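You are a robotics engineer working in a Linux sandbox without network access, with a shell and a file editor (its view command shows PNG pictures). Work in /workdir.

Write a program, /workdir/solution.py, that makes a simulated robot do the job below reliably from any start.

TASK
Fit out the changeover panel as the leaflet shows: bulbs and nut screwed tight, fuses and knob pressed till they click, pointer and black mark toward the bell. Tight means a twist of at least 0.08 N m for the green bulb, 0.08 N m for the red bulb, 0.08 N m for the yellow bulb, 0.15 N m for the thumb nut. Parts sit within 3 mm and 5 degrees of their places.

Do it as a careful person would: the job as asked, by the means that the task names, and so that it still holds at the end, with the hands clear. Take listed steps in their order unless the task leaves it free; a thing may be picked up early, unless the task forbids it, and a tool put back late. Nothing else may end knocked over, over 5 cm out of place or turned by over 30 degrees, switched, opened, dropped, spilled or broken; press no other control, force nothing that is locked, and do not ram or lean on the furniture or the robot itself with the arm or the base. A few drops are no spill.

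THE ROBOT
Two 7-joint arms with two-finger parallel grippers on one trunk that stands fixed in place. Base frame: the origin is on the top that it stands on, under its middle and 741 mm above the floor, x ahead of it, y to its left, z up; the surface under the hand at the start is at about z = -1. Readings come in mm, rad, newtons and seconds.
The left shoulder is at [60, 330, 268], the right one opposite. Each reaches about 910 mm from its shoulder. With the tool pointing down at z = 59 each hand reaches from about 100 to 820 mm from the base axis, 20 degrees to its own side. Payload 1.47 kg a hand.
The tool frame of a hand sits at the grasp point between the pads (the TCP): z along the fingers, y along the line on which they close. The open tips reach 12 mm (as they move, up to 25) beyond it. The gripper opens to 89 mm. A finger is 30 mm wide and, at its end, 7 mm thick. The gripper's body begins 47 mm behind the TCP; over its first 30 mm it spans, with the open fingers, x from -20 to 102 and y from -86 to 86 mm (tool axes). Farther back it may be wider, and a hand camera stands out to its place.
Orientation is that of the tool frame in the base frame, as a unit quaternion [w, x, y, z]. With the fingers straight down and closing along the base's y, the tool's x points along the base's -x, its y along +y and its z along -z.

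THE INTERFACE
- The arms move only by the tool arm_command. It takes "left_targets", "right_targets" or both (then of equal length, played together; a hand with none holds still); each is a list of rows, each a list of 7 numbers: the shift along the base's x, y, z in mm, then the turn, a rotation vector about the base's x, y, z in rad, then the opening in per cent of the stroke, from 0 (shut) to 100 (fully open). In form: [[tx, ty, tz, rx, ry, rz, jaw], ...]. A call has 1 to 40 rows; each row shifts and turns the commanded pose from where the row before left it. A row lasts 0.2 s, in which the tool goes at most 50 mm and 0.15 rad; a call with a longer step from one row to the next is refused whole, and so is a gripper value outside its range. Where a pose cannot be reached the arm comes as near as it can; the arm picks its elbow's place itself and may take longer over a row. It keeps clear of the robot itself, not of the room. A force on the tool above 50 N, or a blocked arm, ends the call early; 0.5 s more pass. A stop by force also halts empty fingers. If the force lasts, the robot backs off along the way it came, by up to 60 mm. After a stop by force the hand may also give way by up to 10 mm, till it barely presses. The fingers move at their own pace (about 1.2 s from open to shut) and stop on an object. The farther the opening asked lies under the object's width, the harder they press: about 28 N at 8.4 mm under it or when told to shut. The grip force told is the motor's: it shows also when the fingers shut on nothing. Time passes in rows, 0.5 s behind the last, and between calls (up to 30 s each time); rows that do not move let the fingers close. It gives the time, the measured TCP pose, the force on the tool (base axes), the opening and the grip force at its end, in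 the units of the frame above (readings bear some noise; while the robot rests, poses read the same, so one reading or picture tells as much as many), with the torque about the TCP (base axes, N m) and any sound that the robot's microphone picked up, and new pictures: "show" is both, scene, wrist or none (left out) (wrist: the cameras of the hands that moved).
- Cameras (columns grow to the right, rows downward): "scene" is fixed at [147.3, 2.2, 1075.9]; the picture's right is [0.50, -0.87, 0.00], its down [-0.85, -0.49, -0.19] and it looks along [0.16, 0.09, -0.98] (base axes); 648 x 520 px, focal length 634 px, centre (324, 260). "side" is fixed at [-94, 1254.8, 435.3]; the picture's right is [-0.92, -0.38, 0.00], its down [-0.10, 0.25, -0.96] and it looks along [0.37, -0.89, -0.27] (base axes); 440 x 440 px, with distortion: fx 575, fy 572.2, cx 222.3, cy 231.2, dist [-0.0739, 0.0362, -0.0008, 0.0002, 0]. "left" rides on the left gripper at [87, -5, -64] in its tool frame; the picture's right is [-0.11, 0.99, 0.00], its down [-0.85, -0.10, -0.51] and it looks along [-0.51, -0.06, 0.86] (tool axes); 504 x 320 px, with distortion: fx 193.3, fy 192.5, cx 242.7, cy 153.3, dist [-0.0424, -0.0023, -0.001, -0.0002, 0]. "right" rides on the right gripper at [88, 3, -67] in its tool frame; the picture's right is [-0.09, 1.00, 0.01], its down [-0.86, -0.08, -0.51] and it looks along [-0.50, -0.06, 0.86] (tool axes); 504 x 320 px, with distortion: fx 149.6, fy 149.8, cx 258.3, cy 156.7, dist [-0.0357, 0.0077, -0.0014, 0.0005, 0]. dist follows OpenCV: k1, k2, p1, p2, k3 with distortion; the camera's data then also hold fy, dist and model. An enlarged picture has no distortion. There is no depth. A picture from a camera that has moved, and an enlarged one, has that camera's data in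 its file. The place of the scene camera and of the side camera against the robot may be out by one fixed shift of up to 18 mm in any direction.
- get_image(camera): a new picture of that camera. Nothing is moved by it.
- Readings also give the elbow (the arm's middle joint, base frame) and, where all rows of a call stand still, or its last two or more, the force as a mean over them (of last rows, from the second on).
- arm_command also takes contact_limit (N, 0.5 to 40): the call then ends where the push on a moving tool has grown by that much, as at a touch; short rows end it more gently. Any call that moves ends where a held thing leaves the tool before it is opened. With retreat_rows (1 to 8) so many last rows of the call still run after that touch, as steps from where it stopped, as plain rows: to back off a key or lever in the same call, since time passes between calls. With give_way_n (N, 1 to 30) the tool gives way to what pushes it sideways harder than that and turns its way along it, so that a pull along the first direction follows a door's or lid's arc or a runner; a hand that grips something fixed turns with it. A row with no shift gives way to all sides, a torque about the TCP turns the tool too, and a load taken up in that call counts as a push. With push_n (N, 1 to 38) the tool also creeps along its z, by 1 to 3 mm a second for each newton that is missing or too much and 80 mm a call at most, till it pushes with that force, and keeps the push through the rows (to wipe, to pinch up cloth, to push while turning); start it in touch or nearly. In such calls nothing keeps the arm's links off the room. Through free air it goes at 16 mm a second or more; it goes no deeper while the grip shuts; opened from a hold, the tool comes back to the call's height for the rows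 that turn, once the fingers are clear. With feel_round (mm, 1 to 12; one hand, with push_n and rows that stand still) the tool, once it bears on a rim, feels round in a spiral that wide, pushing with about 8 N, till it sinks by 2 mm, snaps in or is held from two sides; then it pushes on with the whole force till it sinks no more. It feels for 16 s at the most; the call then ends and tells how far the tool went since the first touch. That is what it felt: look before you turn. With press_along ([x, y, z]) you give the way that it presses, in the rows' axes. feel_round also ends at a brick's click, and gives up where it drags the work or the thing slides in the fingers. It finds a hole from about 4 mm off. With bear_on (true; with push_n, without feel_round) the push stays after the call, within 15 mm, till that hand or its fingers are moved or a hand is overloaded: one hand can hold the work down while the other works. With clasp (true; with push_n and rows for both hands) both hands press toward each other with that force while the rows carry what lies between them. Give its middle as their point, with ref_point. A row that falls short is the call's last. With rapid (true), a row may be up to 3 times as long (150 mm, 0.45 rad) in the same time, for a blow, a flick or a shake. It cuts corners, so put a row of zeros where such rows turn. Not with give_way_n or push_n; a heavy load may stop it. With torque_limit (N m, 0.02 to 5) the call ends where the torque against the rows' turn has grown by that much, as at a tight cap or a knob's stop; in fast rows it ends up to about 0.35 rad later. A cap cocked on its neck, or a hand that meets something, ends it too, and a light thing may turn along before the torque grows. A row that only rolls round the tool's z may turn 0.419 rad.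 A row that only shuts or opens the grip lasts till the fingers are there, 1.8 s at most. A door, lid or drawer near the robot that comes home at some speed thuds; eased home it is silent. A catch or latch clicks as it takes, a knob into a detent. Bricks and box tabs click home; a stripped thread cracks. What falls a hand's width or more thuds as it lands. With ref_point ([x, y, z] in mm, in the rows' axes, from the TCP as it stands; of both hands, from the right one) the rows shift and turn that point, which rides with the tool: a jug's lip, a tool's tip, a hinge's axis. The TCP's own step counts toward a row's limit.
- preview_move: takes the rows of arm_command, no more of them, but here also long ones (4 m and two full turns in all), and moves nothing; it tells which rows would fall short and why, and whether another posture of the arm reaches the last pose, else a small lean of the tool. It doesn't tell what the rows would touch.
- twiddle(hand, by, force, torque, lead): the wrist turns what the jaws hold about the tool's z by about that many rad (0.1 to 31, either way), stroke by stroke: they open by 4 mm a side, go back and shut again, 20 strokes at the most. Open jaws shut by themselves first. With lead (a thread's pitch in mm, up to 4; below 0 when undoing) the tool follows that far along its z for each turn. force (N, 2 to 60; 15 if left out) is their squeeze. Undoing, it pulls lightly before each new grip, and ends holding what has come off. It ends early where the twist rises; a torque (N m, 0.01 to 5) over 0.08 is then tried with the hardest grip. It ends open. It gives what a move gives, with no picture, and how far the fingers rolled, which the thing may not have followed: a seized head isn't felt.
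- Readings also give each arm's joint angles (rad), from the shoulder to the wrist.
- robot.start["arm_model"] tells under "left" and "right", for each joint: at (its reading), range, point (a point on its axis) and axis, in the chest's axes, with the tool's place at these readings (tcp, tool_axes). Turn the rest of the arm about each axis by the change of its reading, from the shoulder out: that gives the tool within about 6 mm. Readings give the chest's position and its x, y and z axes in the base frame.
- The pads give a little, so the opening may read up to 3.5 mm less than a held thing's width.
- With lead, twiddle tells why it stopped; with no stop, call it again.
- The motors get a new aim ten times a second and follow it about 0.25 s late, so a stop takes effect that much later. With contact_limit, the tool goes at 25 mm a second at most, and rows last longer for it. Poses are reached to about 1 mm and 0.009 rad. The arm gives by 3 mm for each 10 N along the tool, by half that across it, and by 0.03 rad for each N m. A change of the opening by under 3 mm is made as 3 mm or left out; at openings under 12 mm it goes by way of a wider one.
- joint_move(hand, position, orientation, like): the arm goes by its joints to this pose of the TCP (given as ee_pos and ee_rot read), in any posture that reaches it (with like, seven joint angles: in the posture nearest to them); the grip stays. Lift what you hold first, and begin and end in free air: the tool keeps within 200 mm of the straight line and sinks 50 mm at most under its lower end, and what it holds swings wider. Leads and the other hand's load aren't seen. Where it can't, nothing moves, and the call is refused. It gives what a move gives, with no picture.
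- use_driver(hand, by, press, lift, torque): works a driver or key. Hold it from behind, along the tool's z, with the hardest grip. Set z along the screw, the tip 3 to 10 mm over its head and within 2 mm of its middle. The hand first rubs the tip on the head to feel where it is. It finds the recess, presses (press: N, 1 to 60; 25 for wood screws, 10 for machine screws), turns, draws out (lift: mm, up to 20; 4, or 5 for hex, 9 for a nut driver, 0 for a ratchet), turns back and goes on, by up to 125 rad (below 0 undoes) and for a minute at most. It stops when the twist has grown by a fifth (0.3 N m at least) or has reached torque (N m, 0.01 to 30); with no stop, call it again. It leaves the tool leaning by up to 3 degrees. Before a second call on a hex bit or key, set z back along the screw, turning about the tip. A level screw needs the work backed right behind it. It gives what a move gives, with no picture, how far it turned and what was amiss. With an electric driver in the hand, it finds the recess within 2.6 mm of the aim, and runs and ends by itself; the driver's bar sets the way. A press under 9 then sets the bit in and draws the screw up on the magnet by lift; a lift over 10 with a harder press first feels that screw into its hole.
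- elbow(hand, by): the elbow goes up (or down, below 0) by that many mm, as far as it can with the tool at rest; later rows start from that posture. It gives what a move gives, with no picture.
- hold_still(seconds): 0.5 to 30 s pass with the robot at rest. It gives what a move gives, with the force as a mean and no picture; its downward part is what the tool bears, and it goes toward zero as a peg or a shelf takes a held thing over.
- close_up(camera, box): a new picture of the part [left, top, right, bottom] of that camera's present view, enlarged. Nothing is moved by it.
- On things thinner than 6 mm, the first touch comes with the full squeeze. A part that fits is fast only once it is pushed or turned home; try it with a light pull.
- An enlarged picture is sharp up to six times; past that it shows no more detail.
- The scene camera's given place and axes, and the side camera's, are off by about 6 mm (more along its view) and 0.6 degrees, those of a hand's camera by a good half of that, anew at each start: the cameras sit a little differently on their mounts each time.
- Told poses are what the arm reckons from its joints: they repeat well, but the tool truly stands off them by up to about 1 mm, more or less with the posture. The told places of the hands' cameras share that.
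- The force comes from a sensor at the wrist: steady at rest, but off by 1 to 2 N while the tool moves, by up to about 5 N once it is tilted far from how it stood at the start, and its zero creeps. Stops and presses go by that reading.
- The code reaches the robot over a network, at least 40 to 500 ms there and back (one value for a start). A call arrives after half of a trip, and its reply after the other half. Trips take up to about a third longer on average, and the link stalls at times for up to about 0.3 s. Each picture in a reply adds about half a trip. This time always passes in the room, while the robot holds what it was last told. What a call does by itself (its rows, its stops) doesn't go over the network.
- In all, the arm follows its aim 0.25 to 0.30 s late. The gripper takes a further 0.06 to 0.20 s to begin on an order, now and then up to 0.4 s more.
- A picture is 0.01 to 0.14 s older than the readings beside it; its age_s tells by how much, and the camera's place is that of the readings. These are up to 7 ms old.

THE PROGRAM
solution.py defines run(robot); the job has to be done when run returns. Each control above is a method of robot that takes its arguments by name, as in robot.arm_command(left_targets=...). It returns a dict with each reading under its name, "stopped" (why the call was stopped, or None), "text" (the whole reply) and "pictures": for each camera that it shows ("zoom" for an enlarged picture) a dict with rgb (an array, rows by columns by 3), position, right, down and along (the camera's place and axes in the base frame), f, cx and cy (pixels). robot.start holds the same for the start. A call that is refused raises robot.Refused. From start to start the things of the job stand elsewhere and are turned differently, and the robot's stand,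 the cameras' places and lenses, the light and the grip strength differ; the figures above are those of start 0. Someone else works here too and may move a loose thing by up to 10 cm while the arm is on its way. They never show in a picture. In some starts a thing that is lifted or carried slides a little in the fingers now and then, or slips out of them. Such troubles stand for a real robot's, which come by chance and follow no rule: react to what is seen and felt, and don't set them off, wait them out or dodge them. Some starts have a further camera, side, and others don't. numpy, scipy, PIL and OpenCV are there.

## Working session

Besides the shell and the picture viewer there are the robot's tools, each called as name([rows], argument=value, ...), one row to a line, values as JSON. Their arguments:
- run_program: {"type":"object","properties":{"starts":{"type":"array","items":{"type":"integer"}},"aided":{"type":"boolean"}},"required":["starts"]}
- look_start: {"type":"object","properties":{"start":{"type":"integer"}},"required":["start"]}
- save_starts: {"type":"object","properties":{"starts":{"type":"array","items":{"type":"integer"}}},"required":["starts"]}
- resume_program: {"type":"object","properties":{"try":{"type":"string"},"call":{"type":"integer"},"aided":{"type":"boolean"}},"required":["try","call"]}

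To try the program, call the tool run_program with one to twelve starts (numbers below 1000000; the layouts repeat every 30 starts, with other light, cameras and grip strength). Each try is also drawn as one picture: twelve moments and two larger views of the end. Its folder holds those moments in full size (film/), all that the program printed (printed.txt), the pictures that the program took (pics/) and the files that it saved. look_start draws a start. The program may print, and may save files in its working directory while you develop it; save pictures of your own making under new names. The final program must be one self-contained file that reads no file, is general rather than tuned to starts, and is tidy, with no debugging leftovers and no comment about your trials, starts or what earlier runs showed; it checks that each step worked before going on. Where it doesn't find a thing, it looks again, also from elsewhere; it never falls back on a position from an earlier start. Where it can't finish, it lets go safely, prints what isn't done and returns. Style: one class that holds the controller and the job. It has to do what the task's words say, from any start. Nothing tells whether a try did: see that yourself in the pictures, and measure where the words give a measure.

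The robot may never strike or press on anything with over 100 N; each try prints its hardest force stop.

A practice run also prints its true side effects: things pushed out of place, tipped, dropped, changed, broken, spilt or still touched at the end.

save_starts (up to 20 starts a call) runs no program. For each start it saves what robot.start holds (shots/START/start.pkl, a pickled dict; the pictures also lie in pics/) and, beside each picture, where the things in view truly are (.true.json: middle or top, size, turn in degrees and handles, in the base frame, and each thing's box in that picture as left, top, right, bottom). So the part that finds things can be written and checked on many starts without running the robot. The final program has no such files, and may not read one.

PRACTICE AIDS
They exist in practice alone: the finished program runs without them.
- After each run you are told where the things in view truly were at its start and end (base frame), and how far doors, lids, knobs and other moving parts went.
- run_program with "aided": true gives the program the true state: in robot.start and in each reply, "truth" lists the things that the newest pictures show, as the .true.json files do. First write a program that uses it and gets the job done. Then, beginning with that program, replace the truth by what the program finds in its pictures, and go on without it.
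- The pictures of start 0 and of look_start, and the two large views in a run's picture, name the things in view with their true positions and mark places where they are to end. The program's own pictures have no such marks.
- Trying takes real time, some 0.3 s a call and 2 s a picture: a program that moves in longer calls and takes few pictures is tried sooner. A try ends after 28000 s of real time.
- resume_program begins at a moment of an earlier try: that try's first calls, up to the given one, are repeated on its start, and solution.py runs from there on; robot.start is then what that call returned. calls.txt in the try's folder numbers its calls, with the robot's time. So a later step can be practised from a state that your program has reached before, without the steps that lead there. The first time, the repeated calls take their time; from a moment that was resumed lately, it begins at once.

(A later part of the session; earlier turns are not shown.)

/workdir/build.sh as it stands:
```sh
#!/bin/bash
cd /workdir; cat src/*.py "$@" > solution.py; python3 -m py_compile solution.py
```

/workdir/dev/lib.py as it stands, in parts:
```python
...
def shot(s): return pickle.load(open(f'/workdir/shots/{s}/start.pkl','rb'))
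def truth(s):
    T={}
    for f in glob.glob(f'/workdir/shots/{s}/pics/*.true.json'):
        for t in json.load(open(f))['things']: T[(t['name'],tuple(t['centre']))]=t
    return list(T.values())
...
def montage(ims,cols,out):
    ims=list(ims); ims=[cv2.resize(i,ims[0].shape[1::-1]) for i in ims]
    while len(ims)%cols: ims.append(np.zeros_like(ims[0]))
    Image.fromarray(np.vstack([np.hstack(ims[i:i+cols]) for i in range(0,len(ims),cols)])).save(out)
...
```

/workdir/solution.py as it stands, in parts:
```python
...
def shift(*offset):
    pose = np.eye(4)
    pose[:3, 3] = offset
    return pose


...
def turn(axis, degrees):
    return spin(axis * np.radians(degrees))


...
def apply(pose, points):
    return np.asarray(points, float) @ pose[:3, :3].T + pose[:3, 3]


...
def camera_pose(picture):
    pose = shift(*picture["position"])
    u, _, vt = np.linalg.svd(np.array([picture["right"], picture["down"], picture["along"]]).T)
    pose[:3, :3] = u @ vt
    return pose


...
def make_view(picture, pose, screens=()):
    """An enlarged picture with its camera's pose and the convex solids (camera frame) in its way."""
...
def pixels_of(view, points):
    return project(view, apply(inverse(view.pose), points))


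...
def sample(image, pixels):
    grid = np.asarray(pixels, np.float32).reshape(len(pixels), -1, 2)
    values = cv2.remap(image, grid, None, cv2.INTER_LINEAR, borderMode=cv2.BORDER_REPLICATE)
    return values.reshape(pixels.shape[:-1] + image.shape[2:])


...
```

```bash
cd /workdir && cat > /tmp/a.py <<'E'
exec(open('/workdir/dev/lib.py').read())
import os
ims=[]
for s in sorted(map(int,os.listdir('/workdir/shots'))):
    p=shot(s)['pictures']['scene']; tp=[t for t in truth(s) if 'panel' in t['name']][0]
    v=make_view(p,camera_pose(p)); P=shift(*tp['centre'][:2],tp['foot_top_z'][0])@turn(Z,tp['yaw'])
    g=np.stack(np.meshgrid(np.arange(-175,175,2.5),np.arange(120,-120,-2.5),30.),-1)[:,:,0]
    ims.append(sample(v.rgb,pixels_of(v,apply(P,g))).astype(np.uint8))
print(len(ims)); montage(ims,12,'/tmp/a.png')
E
python3 /tmp/a.py; python3 dev/final.py; wc solution.py; grep -n "LOG\|DRAW\|SAVE\|open(\|print(" solution.py; grep -n "#" solution.py | grep -v -- "-----"
```

```text
116
1931 lines
unknown {'setback'}
  1931  12392 101881 solution.py
1885:                print(f"{name}: {setback}")
1927:        print("Not done: " + ", ".join(step[0] for step in steps) if steps else "The panel is fitted out.")
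116:# The panel's frame: origin under its middle, y from the fuses toward the lamps and the bell.
143:    return shape(solids, marks, [box(331.5, 221.5, 0, 4)])  # the board's lower edge is lost in its shadow
147:# Each part's frame: origin under its middle and z up, as it sits on the panel.
165:                  [lathe((28.1, 0), sides=48), *[lathe((3.2, 20))] * 6]),  # its hole shows far better than its rim
171:# Points of each part and the colour that shows there; a bulb's glass has the bulb's own colour.
184:# For each block, the kind of part that may stand in it, and where.
635:REACH = 700  # from an arm's foot, with the tool pointing down
636:# Balls that fill the right arm's links, which the left arm mirrors:
637:# (joints before the link, x, y, z from the shoulder at zero angles, radius).
873:PARKED = np.array([-2.85, 0.15, 1.75, 2.13, -0.15, 1.08, -1.8])  # hand, elbow and shoulder all turned outward
876:GIVE = 0.3  # mm by which the arm yields sideways to each newton
1007:        cost += 2 * ((wrists[:, 0] < 0) & (np.abs(wrists[:, 1]) < FEET[0, 1]))  # the way past the mast is narrow
1264:        # At first the arms' play takes all the blame, so that each view starts on its own edges.
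1340:        changed = ((lighter > 0.22) | (darker > 0.11)).any(2).astype(np.float32)  # a lifted shadow is no change
1563:        is_gong = part.kind == "gong"  # it cannot rest on its side, and is turned over in one go
1619:        # The pads centre the part and square it up, so only its play along them is left.
1769:            costs += 0.5 * bool(place.lead) * np.abs(postures[:, 6])  # screwing needs room for the wrist to roll
1806:        for share in (1, 1, 1, 0.9, 0.8):  # a weak grip slips before the full torque
```

View /tmp/a.png

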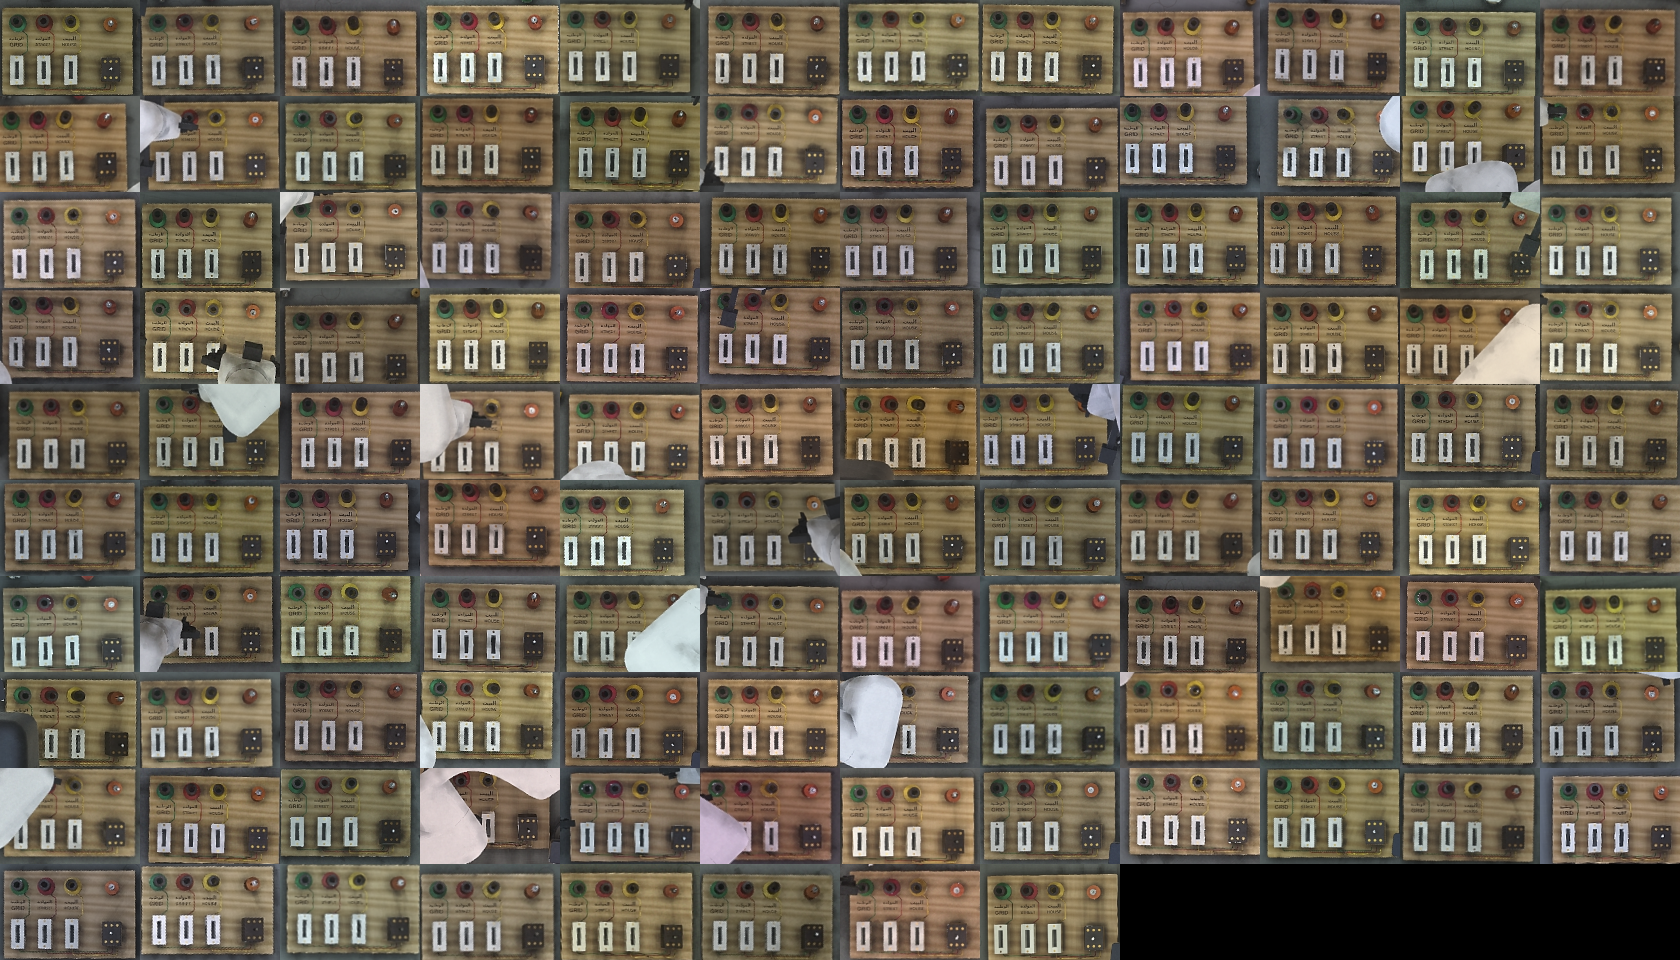

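```bash
cd /workdir && cp solution.py dev/final_v2.py && cat > /tmp/a.py <<'E'
exec(open('/workdir/dev/lib.py').read())
import os
tried={int(r.split('start')[1]) for r in os.listdir('/workdir/runs') if os.path.exists(f'/workdir/runs/{r}/calls.txt')}
R=[]
for s in sorted(map(int,os.listdir('/workdir/shots'))):
    d=shot(s)['pictures']; row=[s]
    for c in ('scene','left','right'):
        m=np.median(d[c]['rgb'].reshape(-1,3),0); row+=[np.ptp(np.log(m+1)),m.mean()]
    R.append(row)
R=np.array([r for r in R if r[0] not in tried])
for k in (1,3,5): print(k,R[np.argsort(-R[:,k])[:3]][:,[0,k]].round(2).tolist(), R[np.argsort(R[:,k+1])[[0,1,-2,-1]]][:,[0,k+1]].round().tolist())
print(sorted(map(int,os.listdir('/workdir/shots')))[101], np.random.default_rng().integers(1000,999999,8).tolist())
E
python3 /tmp/a.py; ./build.sh dev/dbg.py dev/main.py
```

```text
1 [[78.0, 0.32], [118.0, 0.24], [46.0, 0.23]] [[50.0, 86.0], [32.0, 86.0], [111.0, 118.0], [78.0, 120.0]]
3 [[75.0, 0.22], [78.0, 0.22], [59.0, 0.21]] [[74.0, 56.0], [50.0, 86.0], [324.0, 129.0], [900001.0, 130.0]]
5 [[112.0, 0.26], [108.0, 0.26], [47.0, 0.18]] [[50.0, 83.0], [174.0, 86.0], [116.0, 133.0], [108.0, 158.0]]
138 [894987, 767607, 32190, 506660, 682346, 6009, 416897, 58025]
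```

run_program(starts=[78,118,74,112,894987,767607,32190,506660,682346,6009,416897,58025])

```text
start 78: the program ran to its end; ended at 1172 s after 447 calls; force stops 0; side effects: none; picture: runs/052_start78/film.png
truly, at the start (base frame, mm): changeover panel middle [297.0, 38.0, 23.0], turned -103.0 degrees; switch cover middle [251.0, -433.0, 6.0], turned -79.0 degrees; bell gong middle [278.0, -274.0, 1.0], turned -113.0 degrees; green bulb middle [489.0, 40.0, 5.0], turned -63.0 degrees; red bulb middle [442.0, -87.0, 5.0], turned 135.0 degrees; yellow bulb middle [512.0, 436.0, 5.0], turned 99.0 degrees; porcelain fuse middle [566.0, 378.0, 2.0], turned -19.0 degrees; porcelain fuse middle [554.0, 254.0, 2.0], turned 150.0 degrees; porcelain fuse middle [186.0, 445.0, 2.0], turned -99.0 degrees; pointer knob middle [139.0, -269.0, 1.0], turned -91.0 degrees; thumb nut middle [30.0, -117.0, -2.0], turned 148.0 degrees; leaflet middle [637.0, -25.0, 124.0], turned -104.0 degrees; bulb block middle [395.0, 242.0, 3.0], turned -102.0 degrees; grooved block middle [392.0, 374.0, 0.0], turned -138.0 degrees; istikan tea glass middle [726.0, 371.0, 36.0], turned -114.0 degrees; blue-rimmed tea saucer middle [726.0, 371.0, 1.0], turned -126.0 degrees
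truly, at the end (base frame, mm): changeover panel middle [297.0, 38.0, 23.0], turned -103.0 degrees; switch cover middle [224.0, -56.0, 28.0], turned -103.0 degrees; bell gong middle [335.0, -81.0, 36.0], turned -108.0 degrees; green bulb middle [393.0, 144.0, 55.0], turned -159.0 degrees; red bulb middle [378.0, 79.0, 55.0], turned 122.0 degrees; yellow bulb middle [363.0, 14.0, 55.0], turned 137.0 degrees; porcelain fuse middle [262.0, 106.0, 39.0], turned 77.0 degrees; porcelain fuse middle [276.0, 171.0, 39.0], turned 77.0 degrees; porcelain fuse middle [247.0, 40.0, 39.0], turned -103.0 degrees; pointer knob middle [225.0, -56.0, 54.0], turned -103.0 degrees; thumb nut middle [335.0, -82.0, 53.0], turned 122.0 degrees; broad beans tin middle [530.0, -650.0, 45.0], turned -110.0 degrees; grooved block middle [392.0, 374.0, 0.0], turned -138.0 degrees
The panel is fitted out.

start 118: the program ran to its end; ended at 1053 s after 436 calls; force stops 0; side effects: none; picture: runs/052_start118/film.png
truly, at the start (base frame, mm): changeover panel middle [238.0, -66.0, 28.0], turned -174.0 degrees; switch cover middle [269.0, -445.0, 11.0], turned 73.0 degrees; bell gong middle [377.0, -276.0, 6.0], turned 119.0 degrees; green bulb middle [398.0, 343.0, 10.0], turned 48.0 degrees; red bulb middle [87.0, 234.0, 10.0], turned -59.0 degrees; yellow bulb middle [223.0, 305.0, 10.0], turned -24.0 degrees; porcelain fuse middle [218.0, 218.0, 21.0], turned 97.0 degrees; porcelain fuse middle [79.0, 110.0, 7.0], turned 88.0 degrees; porcelain fuse middle [500.0, 260.0, 7.0], turned 17.0 degrees; pointer knob middle [493.0, -205.0, 6.0], turned -105.0 degrees; thumb nut middle [367.0, -367.0, 3.0], turned -93.0 degrees; bulb block middle [289.0, 146.0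, 8.0], turned -77.0 degrees; grooved block middle [293.0, 227.0, 5.0], turned -83.0 degrees; leaflet middle [628.0, -59.0, 128.0], turned -84.0 degrees
truly, at the end (base frame, mm): changeover panel middle [238.0, -67.0, 28.0], turned -174.0 degrees; switch cover middle [125.0, -28.0, 33.0], turned -174.0 degrees; bell gong middle [137.0, -142.0, 40.0], turned 156.0 degrees; green bulb middle [369.0, -123.0, 59.0], turned 69.0 degrees; red bulb middle [303.0, -130.0, 59.0], turned -171.0 degrees; yellow bulb middle [236.0, -137.0, 59.0], turned 98.0 degrees; porcelain fuse middle [357.0, -4.0, 44.0], turned 6.0 degrees; porcelain fuse middle [223.0, -18.0, 44.0], turned 6.0 degrees; porcelain fuse middle [290.0, -11.0, 44.0], turned 6.0 degrees; pointer knob middle [125.0, -30.0, 59.0], turned -173.0 degrees; thumb nut middle [137.0, -142.0, 57.0], turned 146.0 degrees; scrap tray middle [209.0, 1041.0, 7.0], turned -84.0 degrees; tomato paste tin middle [609.0, 848.0, 53.0], turned -71.0 degrees
The panel is fitted out.

start 74: the program ran to its end; ended at 1203 s after 487 calls; force stops 0; side effects: none; picture: runs/052_start74/film.png
truly, at the start (base frame, mm): changeover panel middle [280.0, -109.0, 30.0], turned 19.0 degrees; switch cover middle [168.0, -428.0, 12.0], turned 20.0 degrees; bell gong middle [367.0, -387.0, 7.0], turned 176.0 degrees; green bulb middle [472.0, 148.0, 11.0], turned 132.0 degrees; red bulb middle [359.0, 143.0, 11.0], turned 105.0 degrees; yellow bulb middle [327.0, 298.0, 11.0], turned -159.0 degrees; porcelain fuse middle [180.0, 258.0, 8.0], turned -105.0 degrees; porcelain fuse middle [105.0, 90.0, 8.0], turned -95.0 degrees; porcelain fuse middle [400.0, 220.0, 8.0], turned 164.0 degrees; pointer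 knob middle [478.0, -466.0, 8.0], turned -33.0 degrees; thumb nut middle [259.0, -378.0, 4.0], turned -81.0 degrees; leaflet middle [603.0, -110.0, 130.0], turned -82.0 degrees; bulb block middle [272.0, 75.0, 9.0], turned -73.0 degrees; grooved block middle [238.0, 184.0, 7.0], turned -75.0 degrees; istikan tea glass middle [519.0, 400.0, 43.0], turned -74.0 degrees; blue-rimmed tea saucer middle [519.0, 400.0, 7.0], turned -86.0 degrees
truly, at the end (base frame, mm): changeover panel middle [279.0, -108.0, 30.0], turned 20.0 degrees; switch cover middle [397.0, -119.0, 34.0], turned 20.0 degrees; bell gong middle [359.0, -12.0, 42.0], turned -31.0 degrees; green bulb middle [138.0, -84.0, 61.0], turned -129.0 degrees; red bulb middle [201.0, -61.0, 61.0], turned -90.0 degrees; yellow bulb middle [264.0, -39.0, 61.0], turned -86.0 degrees; porcelain fuse middle [241.0, -174.0, 45.0], turned 20.0 degrees; porcelain fuse middle [305.0, -152.0, 45.0], turned 19.0 degrees; porcelain fuse middle [178.0, -197.0, 45.0], turned 19.0 degrees; pointer knob middle [397.0, -118.0, 61.0], turned 20.0 degrees; thumb nut middle [360.0, -12.0, 59.0], turned -148.0 degrees; tomato paste tin middle [535.0, 794.0, 55.0], turned -105.0 degrees; scrap tray middle [94.0, 964.0, 8.0], turned -80.0 degrees
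The panel is fitted out.

start 112: the program ran to its end; ended at 992 s after 412 calls; force stops 0; side effects: none; picture: runs/052_start112/film.png
truly, at the start (base frame, mm): changeover panel middle [278.0, 182.0, 26.0], turned -99.0 degrees; switch cover middle [324.0, -162.0, 8.0], turned -68.0 degrees; bell gong middle [486.0, 268.0, 3.0], turned -176.0 degrees; green bulb middle [70.0, 416.0, 7.0], turned 62.0 degrees; red bulb middle [443.0, 619.0, 7.0], turned 178.0 degrees; yellow bulb middle [158.0, 461.0, 7.0], turned 69.0 degrees; porcelain fuse middle [494.0, 352.0, 4.0], turned 26.0 degrees; porcelain fuse middle [416.0, 372.0, 4.0], turned 54.0 degrees; porcelain fuse middle [300.0, 638.0, 4.0], turned 151.0 degrees; pointer knob middle [93.0, -26.0, 4.0], turned -63.0 degrees; thumb nut middle [205.0, -55.0, 0.0], turned 81.0 degrees; leaflet middle [649.0, 206.0, 126.0], turned -93.0 degrees
truly, at the end (base frame, mm): changeover panel middle [279.0, 182.0, 26.0], turned -99.0 degrees; switch cover middle [212.0, 83.0, 30.0], turned -99.0 degrees; bell gong middle [324.0, 65.0, 38.0], turned -171.0 degrees; green bulb middle [368.0, 294.0, 57.0], turned -168.0 degrees; red bulb middle [357.0, 227.0, 57.0], turned -179.0 degrees; yellow bulb middle [346.0, 161.0, 57.0], turned 82.0 degrees; porcelain fuse middle [228.0, 181.0, 41.0], turned -99.0 degrees; porcelain fuse middle [239.0, 247.0, 42.0], turned 81.0 degrees; porcelain fuse middle [249.0, 313.0, 41.0], turned 81.0 degrees; pointer knob middle [213.0, 83.0, 57.0], turned -99.0 degrees; thumb nut middle [324.0, 65.0, 55.0], turned 76.0 degrees; grooved block middle [357.0, 545.0, 3.0], turned -96.0 degrees; bulb block middle [388.0, 468.0, 5.0], turned -93.0 degrees
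The panel is fitted out.

start 894987: the program ran to its end; ended at 1233 s after 513 calls; force stops 0; side effects: none; picture: runs/052_start894987/film.png
truly, at the start (base frame, mm): changeover panel middle [360.0, 213.0, 27.0], turned -22.0 degrees; switch cover middle [361.0, -43.0, 9.0], turned -27.0 degrees; bell gong middle [340.0, -188.0, 4.0], turned -127.0 degrees; green bulb middle [582.0, 373.0, 8.0], turned 26.0 degrees; red bulb middle [336.0, 581.0, 8.0], turned -5.0 degrees; yellow bulb middle [154.0, 418.0, 8.0], turned -178.0 degrees; porcelain fuse middle [563.0, 572.0, 5.0], turned 138.0 degrees; porcelain fuse middle [253.0, 593.0, 5.0], turned -122.0 degrees; porcelain fuse middle [647.0, 439.0, 5.0], turned -106.0 degrees; pointer knob middle [213.0, -62.0, 5.0], turned 124.0 degrees; thumb nut middle [270.0, 65.0, 1.0], turned 45.0 degrees; leaflet middle [660.0, 73.0, 127.0], turned -100.0 degrees; grooved block middle [480.0, 501.0, 4.0], turned -117.0 degrees; bulb block middle [426.0, 383.0, 6.0], turned -114.0 degrees
truly, at the end (base frame, mm): changeover panel middle [361.0, 214.0, 27.0], turned -23.0 degrees; switch cover middle [441.0, 126.0, 31.0], turned -23.0 degrees; bell gong middle [485.0, 231.0, 39.0], turned -86.0 degrees; green bulb middle [272.0, 326.0, 58.0], turned 173.0 degrees; red bulb middle [334.0, 300.0, 58.0], turned -171.0 degrees; yellow bulb middle [396.0, 275.0, 58.0], turned -154.0 degrees; porcelain fuse middle [226.0, 215.0, 42.0], turned -23.0 degrees; porcelain fuse middle [288.0, 190.0, 42.0], turned -23.0 degrees; porcelain fuse middle [350.0, 164.0, 42.0], turned -23.0 degrees; pointer knob middle [442.0, 127.0, 58.0], turned -23.0 degrees; thumb nut middle [485.0, 231.0,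 56.0], turned 73.0 degrees; grooved block middle [480.0, 501.0, 4.0], turned -117.0 degrees; bulb block middle [426.0, 383.0, 6.0], turned -114.0 degrees
fuse: it does not lie as it was thought to
The panel is fitted out.

start 767607: the program ran to its end; ended at 107 s after 77 calls; force stops 0; side effects: none; picture: runs/052_start767607/film.png
truly, at the start (base frame, mm): changeover panel middle [704.0, -969.0, 30.0], turned -157.0 degrees; switch cover middle [522.0, -788.0, 12.0], turned -162.0 degrees; bell gong middle [435.0, -671.0, 7.0], turned 98.0 degrees; green bulb middle [660.0, -1238.0, 11.0], turned -109.0 degrees; red bulb middle [981.0, -1212.0, 11.0], turned -140.0 degrees; yellow bulb middle [995.0, -968.0, 11.0], turned 47.0 degrees; porcelain fuse middle [815.0, -1366.0, 8.0], turned 3.0 degrees; porcelain fuse middle [1048.0, -1162.0, 8.0], turned 103.0 degrees; porcelain fuse middle [661.0, -1331.0, 8.0], turned 120.0 degrees; pointer knob middle [614.0, -671.0, 8.0], turned -11.0 degrees; thumb nut middle [663.0, -800.0, 4.0], turned -90.0 degrees; broad beans tin middle [81.0, -652.0, 51.0], turned 135.0 degrees
truly, at the end (base frame, mm): changeover panel middle [704.0, -969.0, 30.0], turned -157.0 degrees; switch cover middle [522.0, -788.0, 12.0], turned -162.0 degrees; bell gong middle [435.0, -671.0, 7.0], turned 98.0 degrees; green bulb middle [660.0, -1238.0, 11.0], turned -109.0 degrees; red bulb middle [981.0, -1212.0, 11.0], turned -140.0 degrees; yellow bulb middle [995.0, -968.0, 11.0], turned 47.0 degrees; porcelain fuse middle [815.0, -1366.0, 8.0], turned 3.0 degrees; porcelain fuse middle [1048.0, -1162.0, 8.0], turned 103.0 degrees; porcelain fuse middle [661.0, -1331.0, 8.0], turned 120.0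 degrees; pointer knob middle [614.0, -671.0, 8.0], turned -11.0 degrees; thumb nut middle [663.0, -800.0, 4.0], turned -90.0 degrees; broad beans tin middle [81.0, -652.0, 51.0], turned 135.0 degrees; leaflet middle [393.0, -1082.0, 130.0], turned 125.0 degrees
finding the panel: it lies out of the arms' reach
finding the panel: it lies out of the arms' reach
finding the panel: it lies out of the arms' reach
finding the panel: it lies out of the arms' reach
finding the panel: it lies out of the arms' reach
finding the panel: it lies out of the arms' reach
finding the panel: it lies out of the arms' reach
finding the panel: it lies out of the arms' reach
Not done: finding the panel, fuse, fuse, fuse, cover, knob, gong, nut, green bulb, red bulb, yellow bulb, the final check

start 32190: the program ran to its end; ended at 1185 s after 505 calls; force stops 0; side effects: none; picture: runs/052_start32190/film.png
truly, at the start (base frame, mm): changeover panel middle [299.0, 65.0, 29.0], turned -85.0 degrees; switch cover middle [336.0, -282.0, 12.0], turned -85.0 degrees; bell gong middle [373.0, -163.0, 7.0], turned -20.0 degrees; green bulb middle [171.0, 485.0, 11.0], turned 104.0 degrees; red bulb middle [458.0, 123.0, 11.0], turned 81.0 degrees; yellow bulb middle [470.0, 228.0, 11.0], turned -108.0 degrees; porcelain fuse middle [287.0, 487.0, 8.0], turned -21.0 degrees; porcelain fuse middle [455.0, 320.0, 8.0], turned -84.0 degrees; porcelain fuse middle [485.0, 424.0, 8.0], turned 40.0 degrees; pointer knob middle [160.0, -250.0, 7.0], turned 38.0 degrees; thumb nut middle [434.0, -318.0, 4.0], turned -46.0 degrees; leaflet middle [624.0, 162.0, 129.0], turned -87.0 degrees; bulb block middle [275.0, 310.0, 9.0], turned -82.0 degrees; grooved block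 middle [242.0, 382.0, 6.0], turned -82.0 degrees
truly, at the end (base frame, mm): changeover panel middle [299.0, 65.0, 29.0], turned -85.0 degrees; switch cover middle [258.0, -47.0, 34.0], turned -85.0 degrees; bell gong middle [372.0, -37.0, 42.0], turned -13.0 degrees; green bulb middle [357.0, 195.0, 60.0], turned -129.0 degrees; red bulb middle [363.0, 129.0, 60.0], turned 168.0 degrees; yellow bulb middle [369.0, 62.0, 60.0], turned 141.0 degrees; porcelain fuse middle [244.0, 118.0, 45.0], turned -85.0 degrees; porcelain fuse middle [250.0, 51.0, 45.0], turned -85.0 degrees; porcelain fuse middle [238.0, 185.0, 45.0], turned -85.0 degrees; pointer knob middle [259.0, -47.0, 60.0], turned -85.0 degrees; thumb nut middle [372.0, -37.0, 59.0], turned 7.0 degrees; istikan tea glass middle [571.0, 607.0, 42.0], turned -29.0 degrees; blue-rimmed tea saucer middle [571.0, 607.0, 6.0], turned -41.0 degrees; grooved block middle [242.0, 382.0, 6.0], turned -82.0 degrees
fuse: it does not lie as it was thought to
The panel is fitted out.

start 506660: the program ran to its end; ended at 1066 s after 448 calls; force stops 0; side effects: none; picture: runs/052_start506660/film.png
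truly, at the start (base frame, mm): changeover panel middle [335.0, -55.0, 31.0], turned -75.0 degrees; switch cover middle [403.0, -454.0, 14.0], turned -90.0 degrees; bell gong middle [320.0, -290.0, 9.0], turned 81.0 degrees; green bulb middle [130.0, 9.0, 13.0], turned 66.0 degrees; red bulb middle [235.0, 384.0, 13.0], turned 167.0 degrees; yellow bulb middle [138.0, -156.0, 13.0], turned -151.0 degrees; porcelain fuse middle [448.0, 131.0, 10.0], turned 10.0 degrees; porcelain fuse middle [361.0, 365.0, 10.0], turned 23.0 degrees; porcelain fuse middle [53.0, 94.0, 10.0], turned -7.0 degrees; pointer knob middle [455.0, -296.0, 9.0], turned 64.0 degrees; thumb nut middle [328.0, -380.0, 6.0], turned 173.0 degrees; leaflet middle [647.0, -80.0, 131.0], turned -75.0 degrees; bulb block middle [270.0, 179.0, 11.0], turned -92.0 degrees; grooved block middle [242.0, 273.0, 8.0], turned -97.0 degrees
truly, at the end (base frame, mm): changeover panel middle [335.0, -55.0, 31.0], turned -75.0 degrees; switch cover middle [315.0, -173.0, 36.0], turned -75.0 degrees; bell gong middle [425.0, -143.0, 44.0], turned 114.0 degrees; green bulb middle [371.0, 84.0, 62.0], turned -135.0 degrees; red bulb middle [388.0, 19.0, 62.0], turned 153.0 degrees; yellow bulb middle [405.0, -46.0, 62.0], turned 72.0 degrees; porcelain fuse middle [289.0, -77.0, 47.0], turned -75.0 degrees; porcelain fuse middle [255.0, 53.0, 47.0], turned -75.0 degrees; porcelain fuse middle [272.0, -12.0, 47.0], turned 105.0 degrees; pointer knob middle [316.0, -172.0, 62.0], turned -75.0 degrees; thumb nut middle [425.0, -143.0, 61.0], turned -90.0 degrees; tomato paste tin middle [477.0, 893.0, 56.0], turned -65.0 degrees; istikan tea glass middle [506.0, 546.0, 44.0], turned -98.0 degrees; blue-rimmed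 tea saucer middle [506.0, 546.0, 8.0], turned -111.0 degrees; scrap tray middle [57.0, 1038.0, 10.0], turned -78.0 degrees
The panel is fitted out.

start 682346: the program ran to its end; ended at 1344 s after 536 calls; force stops 0; side effects: none; picture: runs/052_start682346/film.png
truly, at the start (base frame, mm): changeover panel middle [271.0, -114.0, 29.0], turned -81.0 degrees; switch cover middle [464.0, -216.0, 12.0], turned -147.0 degrees; bell gong middle [340.0, -445.0, 7.0], turned 77.0 degrees; green bulb middle [46.0, 229.0, 11.0], turned 109.0 degrees; red bulb middle [54.0, -164.0, 11.0], turned -88.0 degrees; yellow bulb middle [422.0, -64.0, 11.0], turned 43.0 degrees; porcelain fuse middle [424.0, 222.0, 8.0], turned -50.0 degrees; porcelain fuse middle [181.0, 284.0, 8.0], turned 170.0 degrees; porcelain fuse middle [253.0, 291.0, 8.0], turned -70.0 degrees; pointer knob middle [189.0, -343.0, 7.0], turned -11.0 degrees; thumb nut middle [334.0, -315.0, 4.0], turned 97.0 degrees; leaflet middle [587.0, -84.0, 129.0], turned -77.0 degrees; bulb block middle [236.0, 118.0, 9.0], turned -81.0 degrees; grooved block middle [237.0, 213.0, 6.0], turned -86.0 degrees; istikan tea glass middle [455.0, 416.0, 42.0], turned -90.0 degrees; blue-rimmed tea saucer middle [455.0, 416.0, 6.0], turned -103.0 degrees
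truly, at the end (base frame, mm): changeover panel middle [272.0, -114.0, 29.0], turned -81.0 degrees; switch cover middle [238.0, -229.0, 34.0], turned -81.0 degrees; bell gong middle [351.0, -211.0, 42.0], turned 99.0 degrees; green bulb middle [322.0, 20.0, 61.0], turned -156.0 degrees; red bulb middle [332.0, -47.0, 61.0], turned 144.0 degrees; yellow bulb middle [342.0, -113.0, 61.0], turned 139.0 degrees; porcelain fuse middle [213.0, -64.0, 45.0], turned 98.0 degrees; porcelain fuse middle [224.0, -131.0, 45.0], turned -82.0 degrees; porcelain fuse middle [204.0, 2.0, 45.0], turned 99.0 degrees; pointer knob middle [239.0, -228.0, 60.0], turned -81.0 degrees; thumb nut middle [351.0, -212.0, 59.0], turned 97.0 degrees; istikan tea glass middle [455.0, 416.0, 42.0], turned -90.0 degrees; blue-rimmed tea saucer middle [455.0, 416.0, 6.0], turned -103.0 degrees
knob: it does not lie as it was thought to
The panel is fitted out.

start 6009: the program ran to its end; ended at 1260 s after 568 calls; force stops 0; side effects: none; picture: runs/052_start6009/film.png
truly, at the start (base frame, mm): changeover panel middle [356.0, 61.0, 31.0], turned -92.0 degrees; switch cover middle [437.0, -186.0, 13.0], turned 146.0 degrees; bell gong middle [408.0, -290.0, 8.0], turned 136.0 degrees; green bulb middle [250.0, 477.0, 12.0], turned 83.0 degrees; red bulb middle [195.0, 350.0, 12.0], turned 159.0 degrees; yellow bulb middle [394.0, 482.0, 12.0], turned 82.0 degrees; porcelain fuse middle [187.0, 233.0, 9.0], turned -98.0 degrees; porcelain fuse middle [484.0, 453.0, 9.0], turned 91.0 degrees; porcelain fuse middle [515.0, 83.0, 9.0], turned -67.0 degrees; pointer knob middle [338.0, -206.0, 9.0], turned -149.0 degrees; thumb nut middle [261.0, -237.0, 5.0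], turned 120.0 degrees; leaflet middle [665.0, 54.0, 131.0], turned -91.0 degrees; grooved block middle [390.0, 380.0, 8.0], turned -98.0 degrees; bulb block middle [354.0, 302.0, 10.0], turned -104.0 degrees; istikan tea glass middle [683.0, 502.0, 44.0], turned -43.0 degrees; blue-rimmed tea saucer middle [682.0, 502.0, 8.0], turned -56.0 degrees
truly, at the end (base frame, mm): changeover panel middle [356.0, 60.0, 31.0], turned -92.0 degrees; switch cover middle [301.0, -45.0, 35.0], turned -92.0 degrees; bell gong middle [415.0, -50.0, 43.0], turned 166.0 degrees; green bulb middle [431.0, 182.0, 62.0], turned 145.0 degrees; red bulb middle [429.0, 115.0, 62.0], turned 148.0 degrees; yellow bulb middle [426.0, 48.0, 62.0], turned 135.0 degrees; porcelain fuse middle [311.0, 187.0, 46.0], turned -92.0 degrees; porcelain fuse middle [306.0, 53.0, 46.0], turned 88.0 degrees; porcelain fuse middle [309.0, 120.0, 46.0], turned 88.0 degrees; pointer knob middle [303.0, -46.0, 62.0], turned -92.0 degrees; thumb nut middle [416.0, -50.0, 60.0], turned 109.0 degrees; grooved block middle [389.0, 381.0, 8.0], turned -97.0 degrees
fuse: it does not lie as it was thought to
fuse: stopped (left hand): the held thing left the tool; the commanded pose is now the measured one
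The panel is fitted out.

start 416897: the program ran to its end; ended at 1064 s after 441 calls; force stops 0; side effects: none; picture: runs/052_start416897/film.png
truly, at the start (base frame, mm): changeover panel middle [382.0, -198.0, 26.0], turned -80.0 degrees; switch cover middle [242.0, -424.0, 8.0], turned -108.0 degrees; bell gong middle [396.0, -414.0, 3.0], turned -56.0 degrees; green bulb middle [104.0, -88.0, 7.0], turned -33.0 degrees; red bulb middle [159.0, -170.0, 7.0], turned 161.0 degrees; yellow bulb middle [418.0, 275.0, 7.0], turned -50.0 degrees; porcelain fuse middle [499.0, 9.0, 4.0], turned -91.0 degrees; porcelain fuse middle [138.0, 230.0, 4.0], turned 123.0 degrees; porcelain fuse middle [229.0, 250.0, 4.0], turned 14.0 degrees; pointer knob middle [536.0, -553.0, 4.0], turned -144.0 degrees; thumb nut middle [187.0, -364.0, 0.0], turned 37.0 degrees; leaflet middle [683.0, -58.0, 126.0], turned -77.0 degrees; bulb block middle [361.0, 111.0, 5.0], turned -71.0 degrees; grooved block middle [295.0, 195.0, 3.0], turned -53.0 degrees
truly, at the end (base frame, mm): changeover panel middle [382.0, -198.0, 26.0], turned -80.0 degrees; switch cover middle [350.0, -313.0, 30.0], turned -80.0 degrees; bell gong middle [463.0, -294.0, 38.0], turned 16.0 degrees; green bulb middle [431.0, -63.0, 57.0], turned -143.0 degrees; red bulb middle [442.0, -129.0, 57.0], turned 83.0 degrees; yellow bulb middle [453.0, -195.0, 57.0], turned 160.0 degrees; porcelain fuse middle [324.0, -149.0, 41.0], turned 100.0 degrees; porcelain fuse middle [335.0, -215.0, 41.0], turned -80.0 degrees; porcelain fuse middle [312.0, -83.0, 42.0], turned 99.0 degrees; pointer knob middle [352.0, -313.0, 57.0], turned -80.0 degrees; thumb nut middle [463.0, -294.0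, 55.0], turned 55.0 degrees; tomato paste tin middle [524.0, 810.0, 51.0], turned -65.0 degrees; scrap tray middle [104.0, 954.0, 4.0], turned -78.0 degrees
The panel is fitted out.

start 58025: the program ran to its end; ended at 1179 s after 461 calls; force stops 0; side effects: none; picture: runs/052_start58025/film.png
truly, at the start (base frame, mm): changeover panel middle [298.0, 62.0, 27.0], turned -104.0 degrees; switch cover middle [251.0, -363.0, 10.0], turned -82.0 degrees; bell gong middle [295.0, -199.0, 5.0], turned 51.0 degrees; green bulb middle [352.0, 279.0, 9.0], turned 49.0 degrees; red bulb middle [486.0, 250.0, 9.0], turned 122.0 degrees; yellow bulb middle [222.0, 366.0, 8.0], turned 130.0 degrees; porcelain fuse middle [359.0, 537.0, 6.0], turned 45.0 degrees; porcelain fuse middle [582.0, 368.0, 6.0], turned 30.0 degrees; porcelain fuse middle [494.0, 442.0, 6.0], turned 99.0 degrees; pointer knob middle [434.0, -229.0, 5.0], turned 79.0 degrees; thumb nut middle [239.0, -250.0, 2.0], turned -102.0 degrees; leaflet middle [649.0, 69.0, 127.0], turned -92.0 degrees; bulb block middle [332.0, 322.0, 7.0], turned -94.0 degrees; grooved block middle [317.0, 457.0, 4.0], turned -90.0 degrees
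truly, at the end (base frame, mm): changeover panel middle [298.0, 62.0, 27.0], turned -104.0 degrees; switch cover middle [223.0, -30.0, 32.0], turned -104.0 degrees; bell gong middle [334.0, -57.0, 40.0], turned 84.0 degrees; green bulb middle [396.0, 167.0, 58.0], turned -173.0 degrees; red bulb middle [380.0, 102.0, 58.0], turned 122.0 degrees; yellow bulb middle [364.0, 37.0, 58.0], turned 148.0 degrees; porcelain fuse middle [279.0, 196.0, 43.0], turned -104.0 degrees; porcelain fuse middle [247.0, 65.0, 43.0], turned -104.0 degrees; porcelain fuse middle [263.0, 130.0, 43.0], turned -104.0 degrees; pointer knob middle [224.0, -31.0, 58.0], turned -104.0 degrees; thumb nut middle [334.0, -58.0, 57.0], turned 40.0 degrees; grooved block middle [317.0, 457.0, 4.0], turned -90.0 degrees; istikan tea glass middle [638.0, 598.0, 40.0], turned -124.0 degrees
nut: it slipped out of the fingers
The panel is fitted out.
```

```bash
cd /workdir && python3 dev/final.py && cmp solution.py dev/final_v2.py && echo same; wc -l solution.py; python3 -c "
import random
random.seed()
print([random.randrange(1000,1000000) for _ in range(12)])"
```

```text
1931 lines
unknown {'setback'}
same
1931 solution.py
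[966255, 320134, 123522, 681475, 791946, 352934, 140748, 148389, 410692, 465702, 128167, 619532]
```

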